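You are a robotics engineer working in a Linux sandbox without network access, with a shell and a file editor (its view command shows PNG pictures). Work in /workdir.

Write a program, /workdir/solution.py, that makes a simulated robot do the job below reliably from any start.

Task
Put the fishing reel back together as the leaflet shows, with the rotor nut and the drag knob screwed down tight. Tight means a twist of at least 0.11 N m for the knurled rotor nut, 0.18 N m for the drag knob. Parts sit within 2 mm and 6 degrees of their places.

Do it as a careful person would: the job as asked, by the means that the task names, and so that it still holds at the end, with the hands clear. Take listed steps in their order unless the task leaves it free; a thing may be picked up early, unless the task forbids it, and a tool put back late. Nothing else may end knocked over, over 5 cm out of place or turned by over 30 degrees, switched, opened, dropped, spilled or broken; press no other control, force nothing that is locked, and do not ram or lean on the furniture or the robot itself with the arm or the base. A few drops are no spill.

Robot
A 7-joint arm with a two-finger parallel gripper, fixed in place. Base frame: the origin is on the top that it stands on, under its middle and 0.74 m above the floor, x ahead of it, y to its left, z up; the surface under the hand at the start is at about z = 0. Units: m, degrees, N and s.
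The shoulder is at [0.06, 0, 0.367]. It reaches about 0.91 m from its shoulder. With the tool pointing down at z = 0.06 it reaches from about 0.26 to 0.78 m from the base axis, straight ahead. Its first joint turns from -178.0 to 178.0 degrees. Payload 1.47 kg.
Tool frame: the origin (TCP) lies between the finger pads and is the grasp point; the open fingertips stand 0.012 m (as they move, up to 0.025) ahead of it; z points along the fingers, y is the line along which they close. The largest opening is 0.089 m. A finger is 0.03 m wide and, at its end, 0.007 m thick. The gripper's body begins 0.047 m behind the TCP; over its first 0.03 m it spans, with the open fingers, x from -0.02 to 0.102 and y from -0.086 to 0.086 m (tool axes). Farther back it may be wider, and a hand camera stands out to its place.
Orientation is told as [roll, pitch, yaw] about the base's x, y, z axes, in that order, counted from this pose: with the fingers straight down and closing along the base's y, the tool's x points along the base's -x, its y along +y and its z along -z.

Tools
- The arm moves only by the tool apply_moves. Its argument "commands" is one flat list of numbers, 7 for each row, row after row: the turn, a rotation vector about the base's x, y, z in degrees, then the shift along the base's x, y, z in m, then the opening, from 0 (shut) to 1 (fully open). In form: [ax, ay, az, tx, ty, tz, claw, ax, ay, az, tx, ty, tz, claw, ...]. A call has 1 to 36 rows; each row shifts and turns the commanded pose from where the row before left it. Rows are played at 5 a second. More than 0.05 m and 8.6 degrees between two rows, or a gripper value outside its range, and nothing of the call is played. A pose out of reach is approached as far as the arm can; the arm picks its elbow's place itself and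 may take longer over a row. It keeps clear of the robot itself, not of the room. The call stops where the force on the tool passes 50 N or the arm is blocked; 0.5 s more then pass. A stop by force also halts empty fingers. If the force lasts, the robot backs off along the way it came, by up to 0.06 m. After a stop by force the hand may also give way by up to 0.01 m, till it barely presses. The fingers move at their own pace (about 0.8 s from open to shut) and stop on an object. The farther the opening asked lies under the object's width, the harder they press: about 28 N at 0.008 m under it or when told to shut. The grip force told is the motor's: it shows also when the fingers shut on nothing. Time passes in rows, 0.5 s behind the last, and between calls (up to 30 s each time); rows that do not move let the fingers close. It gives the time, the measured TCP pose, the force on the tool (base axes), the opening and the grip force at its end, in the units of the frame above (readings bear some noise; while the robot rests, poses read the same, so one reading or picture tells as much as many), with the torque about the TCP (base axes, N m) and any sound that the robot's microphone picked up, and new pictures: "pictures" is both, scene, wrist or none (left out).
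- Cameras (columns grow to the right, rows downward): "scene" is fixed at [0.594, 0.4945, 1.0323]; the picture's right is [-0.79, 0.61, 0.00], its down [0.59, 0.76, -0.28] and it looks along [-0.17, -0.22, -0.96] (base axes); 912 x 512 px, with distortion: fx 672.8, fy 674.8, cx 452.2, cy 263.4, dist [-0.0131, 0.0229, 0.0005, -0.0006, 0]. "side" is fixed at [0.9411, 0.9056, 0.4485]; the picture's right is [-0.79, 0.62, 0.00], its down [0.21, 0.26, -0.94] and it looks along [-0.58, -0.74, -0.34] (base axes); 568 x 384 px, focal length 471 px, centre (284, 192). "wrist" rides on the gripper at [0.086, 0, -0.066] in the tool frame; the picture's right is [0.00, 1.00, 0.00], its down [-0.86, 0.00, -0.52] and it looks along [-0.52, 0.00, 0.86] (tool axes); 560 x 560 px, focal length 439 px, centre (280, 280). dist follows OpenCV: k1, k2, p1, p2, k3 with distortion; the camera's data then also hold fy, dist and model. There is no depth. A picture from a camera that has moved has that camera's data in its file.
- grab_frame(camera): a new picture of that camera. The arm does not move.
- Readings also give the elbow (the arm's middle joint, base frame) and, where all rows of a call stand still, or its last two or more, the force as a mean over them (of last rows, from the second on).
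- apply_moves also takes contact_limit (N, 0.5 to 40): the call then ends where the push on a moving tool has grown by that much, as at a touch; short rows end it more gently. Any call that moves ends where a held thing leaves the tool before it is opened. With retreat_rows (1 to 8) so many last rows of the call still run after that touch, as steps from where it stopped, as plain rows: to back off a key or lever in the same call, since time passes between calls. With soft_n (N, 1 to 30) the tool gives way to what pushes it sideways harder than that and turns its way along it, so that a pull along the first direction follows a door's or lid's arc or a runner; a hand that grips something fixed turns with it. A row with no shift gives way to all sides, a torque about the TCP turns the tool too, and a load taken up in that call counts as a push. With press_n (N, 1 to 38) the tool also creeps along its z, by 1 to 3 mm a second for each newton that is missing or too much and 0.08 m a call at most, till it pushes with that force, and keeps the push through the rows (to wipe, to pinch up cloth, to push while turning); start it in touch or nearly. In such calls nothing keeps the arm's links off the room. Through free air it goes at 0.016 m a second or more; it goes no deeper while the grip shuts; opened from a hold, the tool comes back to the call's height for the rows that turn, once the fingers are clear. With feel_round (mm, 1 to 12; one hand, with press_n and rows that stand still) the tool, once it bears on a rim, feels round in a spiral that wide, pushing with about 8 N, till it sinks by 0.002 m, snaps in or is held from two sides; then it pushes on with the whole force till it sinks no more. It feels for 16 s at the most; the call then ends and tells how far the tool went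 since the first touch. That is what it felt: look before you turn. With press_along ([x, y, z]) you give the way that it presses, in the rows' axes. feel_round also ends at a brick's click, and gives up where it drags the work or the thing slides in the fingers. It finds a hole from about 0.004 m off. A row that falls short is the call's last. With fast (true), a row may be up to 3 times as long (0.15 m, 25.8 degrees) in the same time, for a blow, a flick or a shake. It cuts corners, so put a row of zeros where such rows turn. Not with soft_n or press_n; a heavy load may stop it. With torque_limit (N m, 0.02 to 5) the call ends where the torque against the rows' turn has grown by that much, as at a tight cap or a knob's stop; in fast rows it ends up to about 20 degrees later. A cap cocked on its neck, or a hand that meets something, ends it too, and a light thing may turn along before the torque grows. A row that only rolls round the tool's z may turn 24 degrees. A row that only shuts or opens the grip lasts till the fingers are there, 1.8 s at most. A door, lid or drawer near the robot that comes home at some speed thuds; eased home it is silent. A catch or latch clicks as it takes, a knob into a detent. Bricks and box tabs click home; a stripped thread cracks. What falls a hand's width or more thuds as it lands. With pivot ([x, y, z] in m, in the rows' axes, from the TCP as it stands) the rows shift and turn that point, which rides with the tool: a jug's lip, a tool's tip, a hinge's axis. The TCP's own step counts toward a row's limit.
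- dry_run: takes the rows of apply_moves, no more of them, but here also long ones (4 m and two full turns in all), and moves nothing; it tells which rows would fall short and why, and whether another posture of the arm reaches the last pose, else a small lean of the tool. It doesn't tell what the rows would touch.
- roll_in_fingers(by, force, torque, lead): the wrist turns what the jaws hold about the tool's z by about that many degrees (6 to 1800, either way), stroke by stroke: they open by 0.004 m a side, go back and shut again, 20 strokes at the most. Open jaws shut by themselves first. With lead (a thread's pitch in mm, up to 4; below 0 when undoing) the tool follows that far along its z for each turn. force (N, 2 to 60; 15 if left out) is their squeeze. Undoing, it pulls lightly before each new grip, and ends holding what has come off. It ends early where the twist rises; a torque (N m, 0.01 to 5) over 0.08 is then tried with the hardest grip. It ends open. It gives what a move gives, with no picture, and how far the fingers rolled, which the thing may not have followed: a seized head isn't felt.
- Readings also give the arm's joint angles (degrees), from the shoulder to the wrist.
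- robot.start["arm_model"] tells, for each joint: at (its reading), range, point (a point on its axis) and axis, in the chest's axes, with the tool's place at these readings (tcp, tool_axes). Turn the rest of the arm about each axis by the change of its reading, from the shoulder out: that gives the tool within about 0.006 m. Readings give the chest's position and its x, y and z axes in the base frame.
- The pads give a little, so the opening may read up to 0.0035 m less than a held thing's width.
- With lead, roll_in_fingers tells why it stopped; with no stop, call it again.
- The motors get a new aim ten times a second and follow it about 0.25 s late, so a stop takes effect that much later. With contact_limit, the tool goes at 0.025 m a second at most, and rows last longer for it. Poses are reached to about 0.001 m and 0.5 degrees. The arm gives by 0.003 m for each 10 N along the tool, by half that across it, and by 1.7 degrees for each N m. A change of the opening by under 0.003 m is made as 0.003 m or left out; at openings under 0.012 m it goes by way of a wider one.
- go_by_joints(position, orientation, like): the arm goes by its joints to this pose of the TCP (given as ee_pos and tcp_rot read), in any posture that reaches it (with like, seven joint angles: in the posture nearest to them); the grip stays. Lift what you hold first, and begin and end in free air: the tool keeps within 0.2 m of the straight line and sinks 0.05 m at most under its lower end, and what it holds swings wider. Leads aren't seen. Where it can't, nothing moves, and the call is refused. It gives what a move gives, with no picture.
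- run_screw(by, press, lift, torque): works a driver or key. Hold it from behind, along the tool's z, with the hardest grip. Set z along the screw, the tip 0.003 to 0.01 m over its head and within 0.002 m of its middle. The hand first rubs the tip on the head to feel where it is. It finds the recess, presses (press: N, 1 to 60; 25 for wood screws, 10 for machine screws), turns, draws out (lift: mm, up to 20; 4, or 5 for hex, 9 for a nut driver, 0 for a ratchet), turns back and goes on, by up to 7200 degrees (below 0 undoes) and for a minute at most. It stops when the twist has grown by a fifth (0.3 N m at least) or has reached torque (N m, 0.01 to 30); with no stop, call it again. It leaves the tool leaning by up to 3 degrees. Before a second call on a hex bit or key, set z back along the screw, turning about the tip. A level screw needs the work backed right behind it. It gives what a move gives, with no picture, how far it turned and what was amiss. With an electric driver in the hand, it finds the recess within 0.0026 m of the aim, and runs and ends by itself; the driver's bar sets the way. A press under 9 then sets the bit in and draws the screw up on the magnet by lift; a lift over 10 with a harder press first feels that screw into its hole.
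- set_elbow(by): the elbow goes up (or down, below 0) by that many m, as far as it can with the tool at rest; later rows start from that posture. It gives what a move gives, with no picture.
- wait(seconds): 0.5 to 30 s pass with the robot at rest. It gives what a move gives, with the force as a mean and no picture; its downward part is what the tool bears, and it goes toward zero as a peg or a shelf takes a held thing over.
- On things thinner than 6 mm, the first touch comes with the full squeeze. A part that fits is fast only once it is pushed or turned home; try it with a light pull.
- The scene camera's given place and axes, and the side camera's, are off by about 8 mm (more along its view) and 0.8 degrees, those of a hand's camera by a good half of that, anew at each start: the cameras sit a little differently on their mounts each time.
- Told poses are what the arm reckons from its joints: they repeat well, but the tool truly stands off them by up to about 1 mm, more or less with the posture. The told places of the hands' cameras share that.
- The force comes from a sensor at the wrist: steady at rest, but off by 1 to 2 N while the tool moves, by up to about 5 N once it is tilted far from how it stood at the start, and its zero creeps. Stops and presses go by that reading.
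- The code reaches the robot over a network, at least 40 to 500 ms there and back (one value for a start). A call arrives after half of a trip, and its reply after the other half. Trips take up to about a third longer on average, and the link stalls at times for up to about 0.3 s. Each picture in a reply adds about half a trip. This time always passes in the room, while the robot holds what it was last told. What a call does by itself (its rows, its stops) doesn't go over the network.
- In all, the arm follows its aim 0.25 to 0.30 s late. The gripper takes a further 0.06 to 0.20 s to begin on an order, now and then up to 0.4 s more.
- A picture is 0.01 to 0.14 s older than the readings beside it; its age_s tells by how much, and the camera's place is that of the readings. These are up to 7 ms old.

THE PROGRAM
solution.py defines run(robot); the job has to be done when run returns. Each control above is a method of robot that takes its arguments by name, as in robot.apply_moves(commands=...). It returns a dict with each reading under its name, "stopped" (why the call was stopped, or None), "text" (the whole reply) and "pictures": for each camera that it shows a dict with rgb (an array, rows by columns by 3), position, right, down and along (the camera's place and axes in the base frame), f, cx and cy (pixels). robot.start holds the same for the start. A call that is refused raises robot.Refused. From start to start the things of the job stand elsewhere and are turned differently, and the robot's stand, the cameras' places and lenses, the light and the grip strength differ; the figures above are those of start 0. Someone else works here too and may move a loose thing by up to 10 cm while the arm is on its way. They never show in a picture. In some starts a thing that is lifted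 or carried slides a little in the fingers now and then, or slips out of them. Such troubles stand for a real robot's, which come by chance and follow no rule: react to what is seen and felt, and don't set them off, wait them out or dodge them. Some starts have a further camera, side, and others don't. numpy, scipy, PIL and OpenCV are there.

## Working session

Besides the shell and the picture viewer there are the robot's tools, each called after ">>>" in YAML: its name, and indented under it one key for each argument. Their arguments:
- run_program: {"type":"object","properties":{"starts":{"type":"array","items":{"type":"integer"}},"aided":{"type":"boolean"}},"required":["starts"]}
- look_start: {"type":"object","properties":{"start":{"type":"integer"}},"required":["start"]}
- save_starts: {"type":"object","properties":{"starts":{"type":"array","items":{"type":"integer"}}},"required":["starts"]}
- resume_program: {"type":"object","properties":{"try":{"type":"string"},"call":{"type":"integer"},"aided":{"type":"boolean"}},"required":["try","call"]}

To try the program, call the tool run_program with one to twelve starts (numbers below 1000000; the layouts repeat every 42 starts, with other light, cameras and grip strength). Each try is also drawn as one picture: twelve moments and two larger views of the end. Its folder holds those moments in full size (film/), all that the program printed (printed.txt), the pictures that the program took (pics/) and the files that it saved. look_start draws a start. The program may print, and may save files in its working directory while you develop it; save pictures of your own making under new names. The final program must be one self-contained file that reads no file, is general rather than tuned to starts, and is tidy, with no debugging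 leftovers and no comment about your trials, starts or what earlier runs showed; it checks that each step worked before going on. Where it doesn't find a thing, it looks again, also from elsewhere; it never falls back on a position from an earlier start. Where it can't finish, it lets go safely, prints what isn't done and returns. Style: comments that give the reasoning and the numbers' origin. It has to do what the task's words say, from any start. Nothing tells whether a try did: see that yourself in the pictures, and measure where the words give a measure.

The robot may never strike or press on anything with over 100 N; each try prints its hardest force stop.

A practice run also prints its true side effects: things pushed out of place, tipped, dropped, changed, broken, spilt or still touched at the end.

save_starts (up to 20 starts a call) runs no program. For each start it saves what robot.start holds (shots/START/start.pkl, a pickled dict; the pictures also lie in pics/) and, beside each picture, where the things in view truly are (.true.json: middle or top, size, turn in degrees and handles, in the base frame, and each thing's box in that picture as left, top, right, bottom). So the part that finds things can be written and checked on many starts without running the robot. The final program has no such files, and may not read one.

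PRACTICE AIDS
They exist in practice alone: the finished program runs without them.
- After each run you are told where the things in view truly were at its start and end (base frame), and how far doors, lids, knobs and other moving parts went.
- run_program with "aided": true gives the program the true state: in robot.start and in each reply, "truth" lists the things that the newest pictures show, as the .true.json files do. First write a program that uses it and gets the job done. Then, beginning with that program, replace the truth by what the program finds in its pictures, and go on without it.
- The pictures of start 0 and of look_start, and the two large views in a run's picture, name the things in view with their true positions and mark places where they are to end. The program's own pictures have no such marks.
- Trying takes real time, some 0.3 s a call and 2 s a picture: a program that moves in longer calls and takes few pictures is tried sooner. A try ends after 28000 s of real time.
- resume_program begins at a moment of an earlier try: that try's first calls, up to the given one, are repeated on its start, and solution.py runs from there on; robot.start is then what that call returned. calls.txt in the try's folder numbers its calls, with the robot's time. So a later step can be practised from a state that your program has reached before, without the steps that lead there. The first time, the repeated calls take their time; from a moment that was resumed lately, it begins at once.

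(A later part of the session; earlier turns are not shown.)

```bash
cd /workdir && cat src/50_plan.py src/55_scout.py
```

```text
# ------------------------------------------------------------------ planning

HOVER = 0.11        # this far back from a grasp, the thing is in the middle of the picture, 0.2 m from the lens
ROOM = 1.5 * MM     # least gap between the hand and other things: three times the arm's scatter
LEANS = range(-32, 57, 8)   # beyond these the camera, or the box on the hand's back, comes down to the bench
FLIP = turn([np.pi, 0, 0])


def hand_gaps(things, origins, axes, opening):
    """The hand's least gap to things, for each of many poses."""
    centres, radii = hand_balls(opening)
    return gaps(things, centres @ np.swapaxes(axes, -1, -2) + np.asarray(origins)[..., None, :], radii).min(-1)


class Grasp:
    """A planned hold on a part at pose. way leads back out from it. With feel, the fingertips
    go down until they touch what the part lies on. A direct grasp can take it on to the shaft."""

    def __init__(self, part, pose, grip, tool, feel):
        self.part, self.pose, self.grip, self.tool, self.feel = part, pose, grip, tool, feel
        self.held = tool.inverse() @ pose
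        self.opening, self.way, self.direct = FULL, UP, True

    def follow(self, seen):
        """Move with the part to where a closer look has shown it."""
        spin = about_z(wrap(seen.yaw - self.pose.yaw) if self.grip.yaws else 0.0)
        self.tool = Pose(seen.p + spin @ (self.tool.p - self.pose.p), spin @ self.tool.R)
        self.pose, self.held, self.way = seen, self.tool.inverse() @ seen, spin @ self.way


class Planner:
    """Chooses grasps and ways among the things whose poses are in places."""

    def __init__(self, arm, places):
        self.arm, self.places = arm, places

    def around(self, *but):
        return [(model, pose) for model, pose in self.places.items() if model not in but]

    def obstacles(self, *but):
        return self.around(*but) + ON_BENCH + [(WALL, self.places[LEAFLET])]

    def passable(self, tool, opening, things, way=np.zeros(3), room=ROOM, spare=4):
        """Whether the arm reaches a pose and can go on by way from there, keeping room from things."""
        steps = np.linspace(0, 1, int(norm(way) / 0.008) + 2)[:, None] * way
        if hand_gaps(things, tool.p + steps, tool.R, opening).min() < room:
            return False
        postures = (self.arm.posture(tool.shifted(step), spare) for step in steps[[0, -1]])
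        return all(joints is not None and gap(things, *self.arm.link_balls(joints)) > room for joints in postures)

    def shapes(self, part, pose):
        """The ways to take a part between the pads: (cost, pose, grip, tool's origin, tool's axes, feel).
        Leaning lengthens the reach; holding the part off the pads' middle gets them past a
        neighbour, or their corner off the bench."""
        for rank, grip in enumerate(GRIPS[part]):
            tip, point = fingertip(grip.width), pose.out(UP * grip.level)
            holds = [(abs(lean) + abs(offset) + 3 * (grip.bites[0] - bite) / MM, lean, offset, bite, False)
                     for lean in LEANS for offset in (0, 5, -5, 8, -8, 11, -11) for bite in grip.bites
                     if abs(offset) + bite / MM * abs(np.sin(np.radians(lean))) < 12.5]
            if grip.level < 2 * MM and pose.tilt < 8:
                # A washer on a flat top needs all the depth there is; no corner may stand more than 0.7 mm lower.
                holds += [(30 + abs(lean) + abs(offset), lean, offset, -0.7 * MM - abs(lean) * 0.08 * MM, True)
                          for lean, offset in [(0, offset) for offset in (0, 5, -5, 8, -8, 11, -11)] + [(8, -11), (-8, 11)]]
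            for yaw in grip.yaws or range(0, 360, 15):
                closing = pose.R @ about_z(yaw)[:, 1]
                roll = np.degrees(np.arcsin(np.clip(closing[2], -1, 1)))
                if abs(roll) > 35:
                    continue
                level = about_z(heading(closing) - 90) @ turn([np.radians(roll), 0, 0])
                axes = {lean: level @ about_y(lean) @ DOWN for lean in LEANS}
                extra = 25 * rank + 1.5 * abs(roll) + abs(wrap(heading(closing) - 90 - self.arm.easy_yaw(point))) / 30
                for cost, lean, offset, bite, feel in holds:
                    yield cost + extra, pose, grip, point - axes[lean] @ (offset * MM, 0, tip - bite), axes[lean], feel

    def grasps(self, part):
        """The grasps at which the hand has room, open and shut: (cost, grasp), cheapest first."""
        pose, things = self.places[part], self.around(part)
        poses = [pose, pose.turned(pose.R @ FLIP @ pose.R.T, part.middle)] if part in TWO_SIDED else [pose]
        shapes = [shape for lying in poses if lying.tilt < 125 or part not in TWO_SIDED
                  for shape in self.shapes(part, lying) if self.arm.in_reach(shape[3], shape[4])]
        shapes.sort(key=lambda shape: shape[0])
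        middle, queue, order = pose.out(part.middle), [], itertools.count()
        for first in range(0, len(shapes), 300):
            for grip in GRIPS[part]:
                batch = [shape for shape in shapes[first:first + 300] if shape[2] is grip]
                if not batch:
                    continue
                costs, lyings, _, origins, axes, feels = map(np.array, zip(*batch))
                sights = origins + axes @ (LENS - HOVER * UP) - middle
                far = np.linalg.norm(sights, axis=1)
                costs = costs + 15 * (first_hit(things, middle, sights / far[:, None])[0] < far)
                shut = hand_gaps(things + ON_BENCH, origins, axes, grip.width)
                for slack, extra in ((grip.slack, 0), (2.5 * MM, 6)):
                    opening = min(FULL, grip.width + 2 * slack)
                    room = hand_gaps(things, origins, axes, opening)
                    fits = np.minimum.reduce([room, shut, hand_gaps([(part, pose)] + ON_BENCH, origins, axes, opening)]) >= ROOM
                    for i in np.flatnonzero(fits):
                        grasp = Grasp(part, lyings[i], grip, Pose(origins[i], axes[i]), feels[i])
                        grasp.opening = opening
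                        heapq.heappush(queue, (costs[i] + extra + 4 * max(0.0, 4 - room[i] / MM), next(order), grasp))
            while queue and (first + 300 >= len(shapes) or queue[0][0] <= shapes[first + 300][0]):
                yield heapq.heappop(queue)[::2]

    def find_way(self, grasp):
        """Whether hand and part can get out, along the fingers or else straight up; sets the grasp's way."""
        things, corners = self.obstacles(grasp.part), grasp.pose.out(grasp.part.corners)
        touching = min(0.0, gap(things, corners)) - MM
        for way in (-grasp.tool.R[:, 2], UP):
            if (gap(things, corners + np.arange(0, HOVER, 0.005)[:, None, None] * way) > touching
                    and self.passable(grasp.tool, grasp.opening, self.obstacles(), HOVER * way, MM)):
                grasp.way = way
                return True
        return False

    def grasp(self, part, failed=()):
        """The best direct grasp, or else the one that can lay the part down flattest, or None.
        Grasps much like the tool poses in failed are passed over."""
        fits, others = {}, []
        for cost, grasp in self.grasps(part):
            if any(norm(grasp.tool.p - tool.p) < 0.02 and norm(rotvec_of(grasp.tool.R @ tool.R.T)) < 0.4 for tool in failed):
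                continue
            held = grasp.held
            kind = (grasp.grip, *(held.p / MM).round(), *held.R[:, 0 if part is ROTOR else 2].round(2))
            if kind not in fits:
                fits[kind] = part is REST or self.release(part, grasp.grip, held), self.laid_down(part, grasp.grip, held)
            direct, laid = fits[kind]
            if direct and self.find_way(grasp):
                return grasp
            if not direct and laid and laid[1].tilt < max(20, grasp.pose.tilt - 45):
                others.append((cost / 4 + laid[0], grasp))
        for _, grasp in sorted(others, key=lambda other: other[0]):
            if self.find_way(grasp):
                grasp.direct = False
                return grasp
        return None

    def release(self, part, grip, held, room=ROOM):
        """The pose, on the shaft, at which to let go of a part that lies in the hand as held: on its
        landing, or as near to it as the fingers can follow. None if they can't get it on the shaft."""
        seat, reel, things = SEATS[part], self.places[REEL], self.obstacles(part)
        opening, best = min(FULL, grip.width + 2 * LET_GO), (np.inf, None)
        goals = [upright(reel.p + UP * seat.engaged, reel.yaw + yaw) for yaw in range(0, 360, 360 if part is ROTOR else 15)]
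        tools = [goal @ held.inverse() for goal in goals]
        if -tools[0].R[2, 2] < np.cos(np.radians(max(LEANS) + 4)):
            return None
        rooms = hand_gaps(things, [tool.p for tool in tools], np.array([tool.R for tool in tools]), opening)
        depths = np.arange(0, seat.engaged - seat.landing + 1e-6, 0.5 * MM)
        for i in sorted(np.flatnonzero(rooms >= room), key=lambda i: abs(self.arm.twist(tools[i]))):
            free = np.minimum.accumulate(hand_gaps(things, tools[i].p - depths[:, None] * UP, tools[i].R, opening)) >= room
            depth = depths[free][-1]
            cost = (depths[-1] - depth) / MM + abs(self.arm.twist(tools[i])) / 40
            rise = UP * (TIP + 0.035 - seat.engaged + depth)
            if cost < best[0] and self.passable(tools[i].raised(-depth), opening, things, rise, room):
                best = (cost, goals[i].raised(-depth))
            if best[0] <= abs(self.arm.twist(tools[i])) / 40:
                break
        return best[1]

    @staticmethod
    def laid_down(part, grip, held):
        """How to lay a held part on the bench as flat as can be, the fingers leaving it 8 mm over it
        at most: (cost, its pose over the origin, for a tool with yaw 0), or None."""
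        options = []
        for lean in LEANS:
            tool = tool_at((0, 0, 0), 0, lean)
            pose = tool @ held
            lowest = pose.out(part.corners)[:, 2].min()
            centres, radii = hand_balls(grip.width)
            drop = max(0.0, lowest + ROOM - (tool.out(centres)[:, 2] - radii).min())
            if drop <= 8 * MM:
                options.append((pose.tilt + 2 * drop / MM, pose.shifted(UP * (drop - lowest) - pose.out(part.middle) * (1, 1, 0))))
        return min(options, key=lambda option: option[0], default=None)

    def lay_down(self, part, grip, held, spots):
        """Tool poses that lay a held part on a free one of spots, the nearest first."""
        laid, things = self.laid_down(part, grip, held), self.around(part)
        for spot in sorted(spots, key=lambda spot: norm(spot - self.arm.aim.p)) if laid else ():
            for twist in (0, 90, -90, 170) if gap(things, spot[None], 0.06) > 0 else ():
                tool = upright(spot, self.arm.easy_yaw(spot) + twist) @ laid[1] @ held.inverse()
                if self.passable(tool, FULL, things, UP * HOVER, 0.012):
                    yield tool

    def lookouts(self, point, far):
        """Tool poses from which the hand camera sees a point from so far."""
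        things = self.obstacles()
        for lean, twist in itertools.product((20, 0, 40, -20), (0, 60, -60, 120, -120, 170)):
            tool = tool_at((0, 0, 0), self.arm.easy_yaw(point) + twist, lean)
            tool = tool.shifted(point - tool.out(LENS + far * SIGHT))
            sight = (point - tool.out(LENS)) / far
            if (first_hit(things, tool.out(LENS), sight[None])[0][0] > far - 0.012
                    and self.passable(tool, FULL, things, room=0.015, spare=10)):
                yield tool

    def easier(self, tool):
        """The nearest pose that points straight down, well within the arm's reach."""
        out = (tool.p - self.arm.foot) * (1, 1, 0)
        return tool_at(tool.p + out * (np.clip(norm(out), 0.36, 0.6) / norm(out) - 1), yaw_of(tool))

    def route(self, goal, step, load=None):
        """Poses from the present one to goal over the things on the way, or None. load is (model, its
        pose in the tool's frame) for a thing in the hand, which is kept low for as long as it can be."""
        arm, start = self.arm, self.arm.aim
        centres, radii = hand_balls(max(arm.width, arm.opening))
        things = self.obstacles()
        if load:
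            things, corners = self.obstacles(load[0]), load[1].out(load[0].corners)
            centres, radii = np.vstack([centres, corners]), np.r_[radii, np.zeros(len(corners))]
        margin = min([0.015] + [gap(things, end.out(centres), radii) - MM for end in (start, goal)])

        def lowest(tool, floor):
            z = 0.45
            while z > floor:
                spare = gap(things, tool.at_height(z).out(centres), radii) - margin
                if spare < MM:
                    return z
                z -= min(spare, 0.025)
            return floor

        detour = [start, self.easier(start), self.easier(goal), goal]
        for corners, floor in itertools.product(([start, goal], detour), (0, 0.2, 0.3)):
            track = [start] + [t for a, b in zip(corners, corners[1:]) for t in arm.line(a, b, 0.6 * step, 7)]
            need = np.array([lowest(t, max(floor, min(start.p[2], goal.p[2]) if load else t.p[2])) for t in track])
            need[[0, -1]] = np.maximum(need[[0, -1]], (start.p[2], goal.p[2]))
            need = np.minimum(np.maximum.accumulate(need), np.maximum.accumulate(need[::-1])[::-1])     # no dips
            apart = np.abs(np.subtract.outer(range(len(need)), range(len(need))))
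            track = [t.at_height(z) for t, z in zip(track, (need - 0.8 * step * apart).max(1))]         # no steps
            path = arm.line(start, track[0], step) + track[1:] + arm.line(track[-1], goal, step)
            joints = arm.joints
            for tool in path:
                joints = arm.solve(tool, joints, 1, 0) if gap(things, tool.out(centres), radii) >= margin - MM else None
                if joints is None or abs(joints[4]) > 100 or gap(things, *arm.link_balls(joints)) < 0:
                    break
            else:
                return path
        return None


# ------------------------------------------------------------------ keeping track of the things

SURE = 0.65         # least merit of a thing seen in one picture
LIKELY = 0.55       # and of one seen from two sides


class Scout:
    """Looks at the bench and keeps places, the poses of the things on it, up to date."""

    def __init__(self, arm):
        self.arm, self.mount = arm, Pose()
        self.places = {STAND: Pose()}
        self.plan = Planner(arm, self.places)
        self.standing = [REST, SPOOL, ROTOR, KNOB, GEAR, NUT, FIBRE, STEEL]     # those taken to be loose and upright
        self.spots = []                                                         # bare places on the bench

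    def look(self):
        arm = self.arm
        arm.play([arm.aim], pictures='wrist')
        view = View(arm.reading['pictures']['wrist'], self.mount, [(finger_screen(arm.width), arm.pose)])
        dev_view(self, view)  #DEV
        return view

    def go(self, goals, load=None):
        """Move through free air to the first of some poses to which there is a way. Gives that pose, or None."""
        if load is None and (np.abs(self.arm.joints[[2, 4]]) > (35, 70)).any():
            self.straighten()
        for goal in itertools.islice(goals, 4):
            path = self.plan.route(goal, 0.02 if load else 0.035, load)
            if path is not None:
                self.arm.must(self.arm.play(path))
                return goal
        return None

    def straighten(self):
        """The arm picks its elbow's place itself, and that drifts. High over the bench,
        bring it back to the posture that the plans reckon with."""
        arm = self.arm
        high = self.plan.easier(arm.aim).at_height(0.32)
        arm.play(self.plan.route(high, 0.035) or arm.line(arm.aim, arm.aim.at_height(0.32), 0.03))
        arm.swing(high)
        dev('straightened', arm.pose, np.round(arm.reading['joint angles']))  #DEV

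    def bearings(self):
        """Headings at which to look for the reel: where the scene camera points, then where
        it seems to show the reel, then to both sides, though not so far as to come near the wall."""
        scene, foot = View(self.arm.robot.start['pictures']['scene']), self.arm.foot
        centre = scene.on_level(scene.c, 0)
        yield heading(centre - foot)
        yield from (heading(pose.p - foot) for score, pose in search(scene, REEL, centre, 0.5, []) if score > 0.5)
        yield from (heading(centre - foot) + side for side in (-20, 20))

    def survey(self):
        """Find the reel, true the hand camera up on it, and note what else those pictures show."""
        arm = self.arm
        for ahead in self.bearings():
            # Leaning by 30 degrees, the camera looks straight down on 0.6 m of the bench.
            arm.swing(tool_at(arm.foot + about_z(ahead) @ (0.45, 0, 0.4), ahead + 180, 30))
            wide = self.look()
            score, reel = (search(wide, REEL, wide.on_level(wide.c, 0), 0.35, [], most=8) or [(0.0, None)])[0]
            dev('reel', score, reel)  #DEV
            if score > 0.7:
                break
        else:
            raise Stuck('the reel is not to be seen')
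        views = self.calibrate(reel)
        wide.camera = wide.told @ self.mount
        self.places[LEAFLET] = find_leaflet([wide] + views[:3], self.places[REEL])
        self.notice(views[:3] + [wide])
        for far, side in itertools.product((0.36, 0.42, 0.48, 0.54, 0.6), range(-90, 91, 6)):
            spot = arm.foot + about_z(side) @ (far, 0, 0)
            pixels = wide.project(spot + np.c_[square_grid(0.06, 7), np.zeros(49)])
            if wide.inside(pixels).all() and wide.tint('green', pixels[None]).mean() > 0.7 and self.in_front(spot):
                self.spots.append(spot)
        dev('spots', len(self.spots))  #DEV

    def calibrate(self, reel):
        """The camera's told place is some 5 mm and half a degree off. Six pictures of the reel, from
        all round and from two distances, give that error and the shaft's place to about 0.2 mm."""
        arm, views, starts = self.arm, [], []
        for near, twist in ((0, 0), (0, -120), (0, 120), (1, 100), (1, 0), (1, -100)):
            tool = tool_at(reel.p + UP * (TIP + 0.025), arm.easy_yaw(reel.p) + twist)
            if not near:
                tool = tool.shifted(reel.out((-0.02, 0, 0.07)) - tool.out(LENS + 0.28 * SIGHT))
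            arm.move(tool, 0.04)
            views.append(self.look())
            pose = best_match(views[-1], REEL, reel, [], 0.015, swing=8)[1]
            pose = snap(views[-1], REEL, pose, [], 7, np.arange(-4, 4.1))[1]
            starts.append(fit(views[-1:], REEL, pose, [], (5, 5, 4, 0.5, 0.5, 3))[0])
            reel = upright(np.mean([start.p for start in starts], 0) * (1, 1, 0), starts[0].yaw)
        reel, share, self.mount = fit(views, REEL, reel, [], (10, 10, 0.5, 0, 0, 5), starts=starts, mount=self.mount)
        dev('calibrated', reel, share, self.mount)  #DEV
        if share < 0.6:
            raise Trouble('the reel does not look as expected')
        self.places[REEL] = reel
        return views

    def in_front(self, point):
        """Whether a point is neither under the leaflet nor close to the wall."""
        local = self.places[LEAFLET].into(point)
        return local[0] > (0 if abs(local[1]) < 0.21 else -0.15)

    def shows(self, view, model, pose):
        """Whether a thing at this pose would be well in the picture."""
        middle = pose.out(model.middle)
        points = middle + 0.6 * model.radius * CROSS
        far = np.linalg.norm(points - view.camera.p, axis=1)
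        hidden = first_hit(self.plan.around(model, FIBRE, STEEL) + view.screens, view.camera.p,
                           (points - view.camera.p) / far[:, None])[0] < far - model.radius
        return view.inside(view.project(points), 8).all() and hidden.sum() <= 1

    def guesses(self, view, model, fallen=False):
        """Where a picture may show a missing thing, best first. A washer that
        hasn't fallen is sought on the rest alone, since a grey one is much like the gear."""
        centre, around = view.on_level(view.c, 0), self.plan.around(model)
        if fallen or model not in (FIBRE, STEEL):
            found = search(view, model, centre, min(0.7, 0.9 * norm(centre - view.camera.p)), around, 6, fallen)
        else:
            found = [match(view, model, self.places[REST] @ rib, around, 0.005) for rib in RIBS if REST in self.places]
        poses = []
        for score, pose in sorted(found, key=lambda m: -m[0]):
            middle = pose.out(model.middle)
            if (score > 0.3 and gap(around, middle + 0.4 * model.radius * CROSS) > 0 and self.in_front(middle)
                    and all(norm(middle - other.out(model.middle)) > 0.015 for other in poses)):
                poses.append(pose)
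        return poses[:3]

    def notice(self, views):
        """Measure the standing things that these pictures should show, forget those that have gone, and
        look for all that are missing."""
        for model in self.standing:
            pose, around = self.places.get(model), self.plan.around(model)
            found = [measure(view, model, pose, around, 0.012) for view in views
                     if pose is not None and self.shows(view, model, pose)]
            if pose is not None and not found:
                continue
            if max([sure for sure, _ in found], default=0) < SURE:
                self.places.pop(model, None)
                found = [measure(view, model, guess, around, 0.005) for view in views for guess in self.guesses(view, model)]
            sure, pose = max(found, key=lambda m: m[0], default=(0.0, None))
            if sure >= SURE:
                self.places[model] = pose
            dev('notice', model.name, sure, pose)  #DEV

    def doubt(self, part):
        """From now on a part may lie any way up, and one picture no longer settles where."""
        if part in self.standing:
            self.standing.remove(part)

    def examine(self, part, point):
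        """Look at a point from two sides, and note how the part lies if it is there."""
        views, around = [], self.plan.around(part)
        for _ in range(2):
            # Lines of sight 30 degrees apart fix the height about as well as the place.
            tools = (tool for tool in self.plan.lookouts(point, 0.21)
                     if all(tool.R @ SIGHT @ view.camera.R[:, 2] < 0.87 for view in views))
            if self.go(tools):
                views.append(self.look())
                found = search(views[-1], part, point, 0.05, around, 2, fallen=True)
                if len(views) == 1 and (not found or found[0][0] < 0.3):
                    return
                if len(views) == 1:
                    point, guesses = found[0][1].out(part.middle), []
                guesses += [pose for _, pose in found[:4]]
        if views:
            sure, pose = max((locate(views, part, guess, around) for guess in guesses), key=lambda m: m[0])
            dev('examined', part.name, len(views), sure, pose, pose.out(part.middle) * 1000)  #DEV
            if sure >= (LIKELY if len(views) > 1 else SURE):
                self.places[part] = pose.raised(max(0.0, -pose.out(part.corners)[:, 2].min()))
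                self.doubt(part)

    def leads(self, part, near):
        """Where to look for a missing part, and from how far: near where it was last, where
        the scene camera suggests it, round the reel, and last all along the bench."""
        arm, reel = self.arm, self.places[REEL]
        yield from ((point, 0.32) for point in near)
        for turn_no in range(2):
            scene = View(arm.robot.grab_frame(camera='scene')['pictures']['scene'])
            if part in (FIBRE, STEEL) and REST not in self.places:
                yield from ((pose.p, 0.25) for pose in self.guesses(scene, REST))
            yield from ((pose.p, 0.25) for pose in self.guesses(scene, part, part not in self.standing or turn_no))
            if turn_no == 0:
                yield from ((reel.out(point), 0.32) for point in ((0, 0.1, 0), (0, -0.1, 0), (0.15, 0, 0)))
        along = [reel.out((x, y, 0)) for y in (0.3, -0.3, 0.55, -0.55) for x in (-0.1, 0.15)]
        yield from ((point, 0.36) for point in along if 0.22 < norm(point - arm.foot) < 0.9)

    def hunt(self, part, near=()):
        """Find a missing part, however it lies."""
        examined = []
        for point, far in self.leads(part, near):
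            dev('hunt', part.name, point * 1000, far)  #DEV
            if not self.go(self.plan.lookouts(point, far)):
                continue
            view = self.look()
            self.notice([view])
            for guess in () if part in self.places else self.guesses(view, part, fallen=True):
                middle = guess.out(part.middle)
                if part not in self.places and all(norm(middle - other) > 0.03 for other in examined):
                    examined.append(middle)
                    self.examine(part, middle)
            if part in self.places:
                return
        raise Stuck(f'the {part.name} is not to be seen')

    def height_on_shaft(self, view, part, expected, yaw):
        """Where on the shaft a picture shows a part: (merit, pose). In doubt, the expected height wins."""
        reel, around, found = self.places[REEL], self.plan.around(part), []
        turns = np.arange(-90, 90, 4) if part is KNOB else np.arange(-16, 17, 2) if part.period else (0,)
        for z in np.arange(expected, TIP + 3 * MM, 4 * MM):
            pose = upright(reel.p + UP * z, yaw)
            pose = upright(pose.p, snap(view, part, pose, around, 2, turns)[1].yaw)
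            pose, share, _ = fit([view], part, pose, around, (0.3, 0.3, 1.5, 0, 0, 4 * bool(part.period)))
            found.append((merit([view], part, pose, around, share) - 0.05 * (z > expected), pose))
        sure, pose = max(found, key=lambda m: m[0])
        dev('on shaft', part.name, np.round([m for m, _ in found[:5]], 2), evidence(view, part, pose, around), sure, pose)  #DEV
        return sure + 0.2 * evidence(view, part, pose, around), pose

    def on_shaft(self, part, expected, yaw):
        """A part's pose on the shaft, or None if it isn't there. Whatever is not as
        expected is looked at again from other sides before it is believed."""
        found = []
        tools = self.plan.lookouts(self.places[REEL].p + UP * (expected + part.corners[:, 2].max()), 0.19)
        while len(found) < 3 and (not found or self.go(itertools.islice(tools, 1, None))):
            found.append(self.height_on_shaft(self.look(), part, expected, yaw))
            if found[-1][0] >= LIKELY and abs(found[-1][1].p[2] - expected) < 2 * MM:
                return found[-1][1]
        sure, pose = max(found, key=lambda m: m[0])
        return pose if sure >= LIKELY else None
```

```bash
cd /workdir && cat src/60_job.py; cat dev/t6b.py dev/lib.py dev/log.sh dev/sum.sh
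```

```text
# ------------------------------------------------------------------ the job

SQUEEZE = 0.012     # asked under a part's width; from 0.008 on the fingers press with their full force
CLEAR = 0.053       # a part carried this high passes over the tallest loose thing, the spool


class Job:
    def __init__(self, robot):
        self.arm = Arm(robot)
        self.scout = Scout(self.arm)
        self.places, self.plan = self.scout.places, self.scout.plan
        self.grasp = None       # the grasp that the hand is in, or on its way into
        self.held = None        # the pose, in the tool's frame, of the part in the hand
        self.last_seen = []     # where to begin the hunt for a part that has gone missing
        self.rest_drawn = False
        self.todo = list(SEATS)

    def holds(self):
        return self.held is not None and self.arm.width > self.grasp.grip.width - 5 * MM

    def check_hold(self):
        if not self.holds():
            raise Trouble(f'the {self.grasp.part.name} has slipped out')

    def approach(self, part, failed):
        """Bring the hand over a grasp, looking and planning anew until the picture agrees with the plan."""
        arm, scout = self.arm, self.scout
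        for _ in range(6):
            if part not in self.places:
                arm.opening = FULL
                scout.hunt(part, self.last_seen)
            planned, grasp = self.places[part], self.plan.grasp(part, failed)
            dev('plan', part.name, planned, *([grasp.tool, GRIPS[part].index(grasp.grip), grasp.way, grasp.direct, grasp.feel] if grasp else [None]))  #DEV
            if part in (FIBRE, STEEL) and part in scout.standing and not (grasp and grasp.direct) and not self.rest_drawn:
                self.draw_rest()
                continue
            if grasp is None:
                # The part, or a neighbour that seems to be in the way, may have been moved since it was seen.
                if part not in scout.standing or not scout.go(self.plan.lookouts(planned.p, 0.25)):
                    break
                scout.notice([scout.look()])
                continue
            arm.opening = grasp.opening
            if not scout.go([grasp.tool.shifted(HOVER * grasp.way)]):
                failed.append(grasp.tool)
                continue
            scout.notice([scout.look()])
            self.last_seen = [planned.p]
            if part in self.places and norm(self.places[part].p - planned.p) < 0.02:
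                if part in scout.standing:
                    grasp.follow(self.places[part])
                if self.plan.passable(grasp.tool, grasp.opening, self.plan.obstacles(), HOVER * grasp.way, 0.8 * MM):
                    return grasp
        raise Stuck(f'there is no way to take hold of the {part.name}')

    def take_hold(self, grasp):
        """Go from over a grasp into it, and shut the fingers."""
        arm, part, grip, tool = self.arm, grasp.part, grasp.grip, grasp.tool
        self.grasp = grasp
        arm.must(arm.move(tool.shifted((HOVER - 0.01) * grasp.way)))
        stopped = arm.move(tool.shifted(-4.5 * MM * grasp.feel * grasp.way), 0.005, contact_limit=3)
        dev('down', part.name, stopped, arm.pose, tool, arm.reading['force'])  #DEV
        if stopped and norm(arm.pose.p - tool.p) > 2 * MM and not (grasp.feel and arm.pose.p[2] < tool.p[2]):
            raise Trouble('the fingers met something on the way down')
        if stopped:
            arm.move(arm.aim.raised(0.2 * MM))
        arm.set_jaws(grip.width - SQUEEZE)
        dev('gripped', arm.width, arm.reading['gripper_force'], arm.reading['force'])  #DEV
        if abs(arm.width - grip.width) > 3 * MM:
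            raise Trouble(f'the fingers missed the {part.name}')

    def draw_rest(self):
        """A washer on the far end of a rest that points at the robot can be out of reach. Slide the
        rest nearer, by well under the 5 cm that a thing may end out of place."""
        arm, grasp, self.rest_drawn = self.arm, self.approach(REST, []), True
        shift = 0.035 * about_z(heading(arm.foot - grasp.pose.p))[:, 0]
        self.take_hold(grasp)
        start = arm.aim.p
        arm.move(arm.aim.shifted(shift), 0.003, contact_limit=5)
        for thing in {REST, FIBRE, STEEL} & set(self.scout.standing) & set(self.places):
            self.places[thing] = self.places[thing].shifted(arm.aim.p - start)
        arm.set_jaws(grasp.opening)
        arm.must(arm.move(arm.aim.shifted(HOVER * grasp.way), 0.015))
        self.grasp = None
        self.scout.notice([self.scout.look()])

    def pick(self, grasp):
        """Take hold of a part and lift it clear."""
        arm, part, grip = self.arm, grasp.part, grasp.grip
        self.take_hold(grasp)
        # The pads have pushed it to their middle and turned it square.
        between = arm.pose.into(grasp.pose.out(UP * grip.level)) * (1, 0, 1)
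        self.held = Pose(between - grasp.held.R[:, 2] * grip.level, grasp.held.R)
        del self.places[part]
        body = grasp.pose.out(np.vstack([part.corners, np.zeros(3)]))
        for far in np.arange(0.015, HOVER + MM, 0.005):
            if (body + far * grasp.way)[:, 2].min() > CLEAR and gap(self.plan.around(), body + far * grasp.way) > 0.012:
                break
        arm.must(arm.move(arm.aim.shifted(far * grasp.way), 0.01))
        self.check_hold()

    def set_down(self):
        """Lay the part in the hand on a bare spot of the bench, as flat as the hand can."""
        arm, part, grip = self.arm, self.grasp.part, self.grasp.grip
        tools = self.plan.lay_down(part, grip, self.held, self.scout.spots)
        if not self.scout.go((tool.raised(CLEAR) for tool in tools), (part, self.held)):
            raise Trouble(f'there is no room to put the {part.name} down')
        arm.move(arm.aim.raised(-CLEAR - MM), 0.005, contact_limit=3)
        dev('set down', part.name, arm.pose @ self.held, arm.pose, arm.reading['stopped'])  #DEV
        self.last_seen, self.held, self.grasp = [(arm.pose @ self.held).p], None, None
        self.scout.doubt(part)
        arm.set_jaws(grip.width + 2 * LET_GO)
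        arm.set_jaws(grip.width + 0.025)
        arm.must(arm.move(arm.aim.raised(HOVER), 0.015))

    def see_in_hand(self):
        """Measure how the part lies between the pads. One picture tells little along its line of sight,
        so that is settled by what is likely: the part lies as it was taken, or has slid and tipped a little."""
        view, tool, part, around = self.scout.look(), self.arm.pose, self.grasp.part, self.plan.around()
        self.check_hold()
        pose, tries = tool @ self.held, []
        for down, tip in itertools.product(np.arange(-6, 13, 1.5), (0, -3, 3, -7, 7, -12, 12)):
            guess = pose.turned(turn(tool.R[:, 1] * np.radians(tip)), part.middle).raised(-down * MM)
            score, snapped = snap(view, part, guess, around, 4)
            tries.append((score - 0.04 * bool(down or tip) - 0.004 * abs(tip), bool(down or tip), guess, snapped))
        score, slid, guess, snapped = max(tries, key=lambda t: t[0])
        play = (0.3, 0.15, 1.5, 0, 1, 0) if slid else (0.25, 0.15, 0.15, 0, 0, 0)
        pose, share, _ = fit([view], part, guess, around, np.add(play, (0, 0, 0, 0, 0, bool(part.period))),
                             about_z(yaw_of(tool)), [snapped])
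        seen = tool.inverse() @ pose
        dev('in hand', part.name, score, slid, share, '->', np.round((seen.p - self.held.p) * 1000, 1), np.round(np.degrees(rotvec_of(seen.R @ self.held.R.T)), 1))  #DEV
        if share > 0.4:
            self.held = seen

    def where_to_let_go(self):
        """A part may lie in the hand a little otherwise than planned; the fingers may then come down to a touch."""
        hold = self.grasp.part, self.grasp.grip, self.held
        return self.plan.release(*hold) or self.plan.release(*hold, room=0.0)

    def slide_on(self, goal):
        """Lower the part over the shaft. Gives whether it is far enough on to go the rest by itself."""
        arm, engaged = self.arm, SEATS[self.grasp.part].engaged + 0.5 * MM
        arm.must(arm.move(goal.at_height(TIP + 0.004) @ self.held.inverse()))
        for push in (5, 10, None):
            if push:        # the shaft's chamfer draws a hole in from 1.3 mm off, but that takes some force
                arm.move(goal.raised(-0.7 * MM) @ self.held.inverse(), 0.003, contact_limit=push)
            else:           # it stands on the shaft's end or on a shoulder: feel for the hole, then ease off
                arm.play([arm.aim] * 2, press_n=8, feel_round=3, press_along=[0, 0, -1])
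                dev('felt', arm.pose @ self.held, arm.reading['force'], arm.width)  #DEV
                arm.play([arm.aim] * 6, soft_n=2)
            dev('slid', self.grasp.part.name, push, arm.reading['stopped'], arm.pose @ self.held, goal, arm.reading['force'], arm.width)  #DEV
            self.check_hold()
            if (arm.pose @ self.held).p[2] < engaged:
                return True
        return False

    def put_on(self):
        """Carry the part to the shaft, slide it down as far as the fingers can go with it, and let go.
        Gives its heading there."""
        arm, part, grip = self.arm, self.grasp.part, self.grasp.grip
        goal = self.where_to_let_go()
        if goal is None or not self.scout.go([goal.at_height(TIP + 0.018) @ self.held.inverse()], (part, self.held)):
            raise Trouble(f'the {part.name} cannot be brought to the shaft as it is held')
        for _ in range(4):
            arm.must(arm.move(goal.at_height(TIP + 0.012) @ self.held.inverse(), 0.01))
            self.see_in_hand()
            goal = self.where_to_let_go()
            if goal is None:
                break
            goal = goal.shifted(dev_offset())  #DEV
            if self.slide_on(goal):
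                self.held = None
                self.let_go(grip.width + 2 * LET_GO)
                return goal.yaw
        raise Trouble(f'the {part.name} does not go on the shaft')

    def let_go(self, opening):
        """Open, and rise until the fingertips are over the shaft's end."""
        arm = self.arm
        arm.set_jaws(opening)
        centres = arm.aim.out(hand_balls(opening)[0])
        arm.move(arm.aim.raised(max(0.0, TIP + 0.022 - centres[:, 2].min())), 0.012)
        self.grasp = None

    def is_seated(self, part, yaw):
        """Look whether a part has come to lie on its landing. If it is on the shaft at all, its place is noted."""
        landing, reel = SEATS[part].landing, self.places[REEL]
        self.scout.doubt(part)
        pose, self.last_seen = self.scout.on_shaft(part, landing, yaw), []
        if pose is None:
            return False
        if abs(pose.p[2] - landing) > 2 * MM or (part is ROTOR and abs(wrap(pose.yaw - reel.yaw)) > 4):
            self.places[part] = upright(reel.p + UP * max(landing, pose.p[2]), pose.yaw)
            return False
        self.places[part] = upright(reel.p + UP * landing, pose.yaw)
        return True

    def screw_down(self, part):
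        """Turn a threaded part clockwise, stroke by stroke, until it holds against the twist asked for."""
        arm, grip, seat, reel = self.arm, TWIST_GRIPS[part], SEATS[part], self.places[REEL]
        wide = 0.028 if part is NUT else 0.047          # clear of the knob's bar however it stands
        over, lead = fingertip(grip.width) + grip.level - grip.bites[0], PITCH[part] / 360
        easy, z = arm.easy_yaw(reel.p), self.places[part].p[2]
        twist = wrap(self.places[part].yaw - easy)
        aim = 1.5 * TIGHT[part]

        def at(twist, z):
            return tool_at(reel.p + UP * (z + over), easy + twist)

        def turn_by(degrees, step, **options):
            nonlocal twist, z
            count = int(np.ceil(degrees / step))
            stopped = arm.play([at(twist - by, z - lead * by) for by in np.linspace(0, degrees, count + 1)[1:]], **options)
            now = arm.twist(arm.aim)
            z, twist = z - lead * (twist - now), now
            dev('  turned', stopped, twist, z, arm.width, arm.reading['force'], arm.reading['torque'], arm.pose)  #DEV
            return stopped

        for stroke in range(20):
            twist = 160 if part is NUT else 160 - (160 - twist) % 180
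            arm.opening = wide
            if stroke == 0:
                if not self.scout.go([at(twist, z).at_height(TIP + 0.047)]):
                    break
                arm.move(at(twist, z), 0.005, contact_limit=4)
            else:
                arm.play(arm.line(arm.aim, at(twist, z), 0.01, 24), fast=True)
            zero = arm.reading['torque'][2]
            arm.set_jaws(grip.width - SQUEEZE)
            dev('stroke', stroke, twist, z, arm.width, zero, arm.reading['force'], arm.reading['torque'], np.round(arm.reading['joint angles']))  #DEV
            if abs(arm.width - grip.width) > 3 * MM:
                twist -= 60
                arm.set_jaws(wide)
                continue
            free = min(twist + 160, (z - seat.home) / lead - 180)
            stopped = free > 20 and turn_by(free, 20, torque_limit=0.12, fast=True)
            if not stopped and twist > -155:
                stopped = turn_by(twist + 160, 7, torque_limit=0.12)
            while (stopped or arm.reading['torque'][2] > 0.08) and twist > -165:
                twisting = arm.reading['torque'][2]
                if twisting > aim:
                    twisting = np.mean([arm.play([arm.aim]) or arm.reading['torque'][2] for _ in range(3)])
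                    dev('held', part.name, twisting, z, twist)  #DEV
                    if twisting > aim:
                        self.places[part] = upright(reel.p + UP * z, easy + twist)
                        return self.let_go(wide)
                turn_by(3 if part is NUT else float(np.clip((aim - twisting) / 0.005, 5, 25)), 4)
            arm.set_jaws(wide)
        raise Trouble(f'the {part.name} does not come tight')

    def recover(self, part):
        """Get the hand free and empty after a trouble. Gives whether the part has fallen on to its seat."""
        arm, grasp, shaft = self.arm, self.grasp, self.places[REEL].p
        under_hand = arm.aim @ (self.held or Pose())
        at_shaft = self.held is not None and norm((under_hand.p - shaft)[:2]) < 0.03
        if self.holds() and at_shaft:
            arm.move(arm.aim.raised(max(0.0, TIP + 0.018 - under_hand.p[2])), 0.01)
        if self.holds():
            self.set_down()
            return False
        if self.held is not None:
            self.last_seen, self.held = [under_hand.p * (1, 1, 0)], None
        elif grasp is not None:
            arm.set_jaws(max(grasp.opening, arm.width + 0.006))
        way = grasp.way if grasp is not None and norm(arm.aim.p - grasp.tool.p) < HOVER else UP
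        arm.move(arm.aim.shifted(way * max(0.03, ((0.21 if at_shaft else 0.12) - arm.aim.p[2]) / way[2])), 0.015)
        arm.opening, self.grasp = FULL, None
        if grasp is not None and grasp.part is part:
            self.places.pop(part, None)
            self.scout.doubt(part)
        return at_shaft and self.is_seated(part, under_hand.yaw)

    def fit_part(self, part):
        """Get a part on to its landing on the shaft, whatever happens to it on the way."""
        failed, self.last_seen = [], []
        for _ in range(8):
            try:
                grasp = self.approach(part, failed)
                self.pick(grasp)
                if not grasp.direct:
                    self.set_down()
                elif self.is_seated(part, self.put_on()):
                    return
            except Stuck:
                if self.held is None and part not in self.places and self.is_seated(part, self.places[REEL].yaw):
                    return
                raise
            except Trouble as trouble:
                print(f'Trying again: {trouble}.')
                dev('!!! TROUBLE', str(trouble), self.arm.pose, self.arm.width)  #DEV
                dev_text(self.arm)  #DEV
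                if self.grasp is not None and self.held is None:
                    failed.append(self.grasp.tool)
                if self.recover(part):
                    return
        raise Stuck(f'the {part.name} does not come to lie on its seat')

    def give_up(self):
        """Put down what the hand holds, where it is, and stand clear."""
        arm = self.arm
        if self.holds():
            arm.move(arm.aim.at_height(0.0), 0.005, contact_limit=3)
        arm.set_jaws(arm.width + 0.012)
        arm.move(arm.aim.at_height(max(arm.aim.p[2], 0.26)), 0.015)

    def do(self):
        arm = self.arm
        self.scout.survey()
        for part in SEATS:
            dev('=====', part.name)  #DEV
            self.fit_part(part)
            if part in TIGHT:
                self.screw_down(part)
                pose = self.scout.on_shaft(part, SEATS[part].home, self.places[part].yaw)
                if pose is None or abs(pose.p[2] - SEATS[part].home) > 2 * MM:
                    raise Trouble(f'the {part.name} has stuck before it is down')
            self.todo.remove(part)
        arm.move(arm.aim.raised(0.08))


def run(robot):
    job = Job(robot)
    dev_begin(job)  #DEV
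    try:
        job.do()
    except (Trouble, robot.Refused) as trouble:
        dev('!!! GIVE UP', str(trouble))  #DEV
        job.give_up()
        print(f'Stopped: {trouble}. Not done: {", ".join(part.name for part in job.todo)}.')
    finally:  #DEV
        dev_end()  #DEV
exec(open('/workdir/dev/t6.py').read().split("if __name__")[0])
def route(a,pl,goal,*x):
    path=pl.route(goal,*x)
    track(a,path or []); 
    if path is None: a.reading['joint angles']=a.posture(goal,0)
    a.aim=goal; return path
def track(a,path):
    j=a.joints
    for t in path:
        k=a.solve(t,j,1,-1)
        if k is None: print('TRACK LOST',j.round()); break
        j=k; a.aim=t
    a.reading['joint angles']=j
# whole job offline: grasp, lift, route
for s in (map(int,sys.argv[1:])):
    a,P,pl=layout(s); o=f'{s}:'; t0=time.time(); a.reading=dict(a.reading); a.aim=tool_at(P[REEL].p+UP*.2,a.easy_yaw(P[REEL].p))
    for m in SEATS:
        if m is ROTOR or (np.abs(a.joints[[2,4]])>(35,70)).any(): a.aim=pl.easier(a.aim).at_height(.32); a.reading['joint angles']=a.posture(a.aim)
        g=pl.grasp(m); r=norm((P[m].p-a.foot)[:2]); bad=''
        if g is None or not g.direct:
            o+=f' {m.name[:7]}!!(r={r:.2f})'
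            if m in (FIBRE,STEEL):
                gr=pl.grasp(REST); o+=' REST:'+(descr.__call__(pl,gr) if 0 else f'l{lean_of(gr.tool)}' if gr else 'None'); sh=0.035*about_z(heading(a.foot-P[REST].p))[:,0]
                for t in (REST,FIBRE,STEEL):
                    if P[t].p[2]<.05: P[t]=P[t].shifted(sh)
                g=pl.grasp(m)
        if g:
            a.opening=a.reading['gripper_width']=g.opening
            if route(a,pl,g.tool.shifted(HOVER*g.way),.035) is None: bad+=' NOROUTE1'
            body=g.pose.out(m.corners)
            for far in np.arange(0.015,HOVER+MM,0.005):
                if (body+far*g.way)[:,2].min()>CLEAR and gap(pl.around(m),body+far*g.way)>0.012: break
            track(a,a.line(a.aim,g.tool,.01)); track(a,a.line(a.aim,g.tool.shifted(far*g.way),.01)); a.opening=a.reading['gripper_width']=g.grip.width
            rel=pl.release(m,g.grip,g.held); goal=rel.at_height(TIP+.018)@g.held.inverse()
            if route(a,pl,goal,.02,(m,g.held)) is None: bad+=' NOROUTE2'
            a.aim=goal; j=a.posture(g.tool)
            if bad or abs(lean_of(g.tool))>24 or g.grip is not GRIPS[m][0] or abs(j[4])>30: o+=f' {m.name[-5:]}(r={r:.2f} {descr(pl,g)} j5={j[4]:.0f} end {a.joints[[2,4]].round()}{bad})'
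        P[m]=P[REEL].raised(SEATS[m].home)
    o+=' foot %.2f'%P[LEAFLET].into(a.foot)[0] if P[LEAFLET].into(a.foot)[0]<-.03 else ''
    print(o,f'{time.time()-t0:.0f}s',flush=True)
import glob,json,pickle,sys,os,time
for _f in sorted(glob.glob('/workdir/src/*.py')): exec(compile(open(_f).read(),_f,'exec'))
np.set_printoptions(precision=4,suppress=True,linewidth=170)
def pic(f):
    j=json.load(open(f[:-4]+'.json')); j['rgb']=cv2.imread(f)[:,:,::-1].copy(); return j
def start(s): return pickle.load(open(f'/workdir/shots/{s}/start.pkl','rb'))
def sheet(ims,nc,f='/workdir/dev/m.png'):
    H=max(i.shape[0] for i in ims); W=max(i.shape[1] for i in ims)
    ims=[cv2.copyMakeBorder(np.ascontiguousarray(i),0,H-i.shape[0],0,W-i.shape[1],0) for i in ims]
    while len(ims)%nc: ims.append(ims[0]*0)
    cv2.imwrite(f,np.vstack([np.hstack(ims[i:i+nc]) for i in range(0,len(ims),nc)]))
NAMES={'reel rotor':ROTOR,'click gear':GEAR,'reel spool':SPOOL,'fiber drag washer':FIBRE,'steel drag washer':STEEL,'knurled rotor nut':NUT,'drag knob':KNOB,'washer rest':REST,'leaflet':LEAFLET}
def true_pose(t):
    m=NAMES[t['name']]; c=np.array(t['centre'],float); c[2]=t['foot_top_z'][0]; y=t['yaw']
    if m is ROTOR: y-=90; c-=about_z(y)[:,0]*0.007
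    if m is LEAFLET: y-=90; c+=about_z(y)[:,0]*0.0965
    return m,upright(c,y)
def truth(s):
    t={}
    for ss in (s%42, s%42+42):
      for c in ('scene','wrist','side'):
        try:
            for x in json.load(open(f'/workdir/shots/{ss}/pics/000_{c}.true.json'))['things']:
                if x['name'] in NAMES: m,p=true_pose(x); t.setdefault(m,p)
        except FileNotFoundError as e: pass
    if FIBRE in t and STEEL in t and REST not in t:
        t[REST]=upright((t[FIBRE].p+t[STEEL].p)*[.5,.5,0],t[FIBRE].yaw)
    return t
def draw(im,v,m,p,col=(255,0,255),z=1,o=(0,0)):
    for s in m.solids:
        import copy
        s=copy.copy(s)
        if isinstance(s,Rod): P=np.linspace(s.a,s.a+s.span,5)
        else: s.sharp='tbh' if getattr(s,'bore',1) else 'tb'; P=s.edges(p.into(v.camera.p))[0]
        for u in (v.project(p.out(P))-o)*z:
            if np.abs(u).max()<5000: cv2.circle(im,tuple((u*16).astype(int)),8,col,-1,cv2.LINE_AA,4)
def bgr(v,g=1.0): return np.ascontiguousarray((255*(v.rgb/255)**g).astype(np.uint8)[:,:,::-1])
_s=start(0); _v=View(_s['pictures']['wrist']); CAM_IN_TOOL=tool_at(_s['ee_pos'],0).inverse()@_v.told
def wview(f,mount=Pose(),w=FULL):
    v=View(pic(f),mount); v.tool=v.told@CAM_IN_TOOL.inverse(); v.screens=[(finger_screen(w),v.tool)]; v.name=f; return v
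def over(v,m,p,around=[],size=None,z=2,g=0.7):
    P,uv,n=outline(v,m,p,around); im=bgr(v,g)
    if size is None: o=np.zeros(2); S=v.size
    else: o=(v.project(p.out(m.middle))-size).round(); S=np.array([2*size]*2)
    im=cv2.warpAffine(im,np.array([[z,0,-o[0]*z],[0,z,-o[1]*z]],float),tuple(int(x*z) for x in S),flags=cv2.INTER_CUBIC)
    for u in (uv-o)*z: cv2.circle(im,tuple((u*16).astype(int)),14,(255,0,255),-1,cv2.LINE_AA,4)
    return im
def fm(m): return f'{(m.p*1000).round(2)} {np.degrees(rotvec_of(m.R)).round(2)}'
MODELS={m.name:m for m in (STAND,REEL,LEAFLET,REST,*SEATS)}
def runviews(d):
    d=d if d.startswith('/') else '/workdir/runs/'+d
    V=pickle.load(open(d+'/views.pkl','rb')); fs=sorted(glob.glob(d+'/pics/*_wrist.json')); out=[]
    pos=np.array([json.load(open(f))['position'] for f in fs]); k=1
    for x in V:
        c=[i for i in range(k,len(fs)) if norm(pos[i]-x['told'][0])<3e-4]
        k=c[0]+1; out.append(dict(x,file=fs[c[0]][:-5]+'.png'))
    return out
def load(x):
    v=View(pic(x['file']),Pose(*x['mount']),[(finger_screen(x['width']),Pose(*x['tool']))]); v.tool=Pose(*x['tool']); v.width=x['width']
    v.places={MODELS[k]:Pose(*p) for k,p in x['places'].items()}; v.truth=x.get('truth'); v.t=x['t']; return v
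def events(d,key):
    """(view index, line) of log lines holding key"""
    out=[]; i=-1
    for l in open(f'/workdir/runs/{d}/log.txt'):
        w=l.split()
        if len(w)>2 and w[1]=='LOOK': i=int(w[2])
        if key in l: out.append((i,l.rstrip()))
    return out
# short log of runs
for d in "$@"; do echo "#### $d"; grep -v -e '  measure ' -e LOOK -e ' notice ' -e creep -e ' stroke ' -e ' turned ' -e ' gripped ' $d/log.txt | sed 's/stopped in row [0-9]*: the force on the tool changed by as much as was asked; the commanded pos\?/TOUCH/; s/; the commanded pose.*measured one\?//' | cut -c1-${W:-170}; done
# troubles only
for d in "$@"; do echo "## $(basename $d) $(grep END $d/log.txt | cut -c1-40) looks $(grep -c LOOK $d/log.txt)"; grep -e '!!!' -e ' hunt ' -e examined -e ' felt ' -e 'set down' -e Error -e 'plan washer rest' $d/log.txt | cut -c1-150 | head -${N:-12}; done
```

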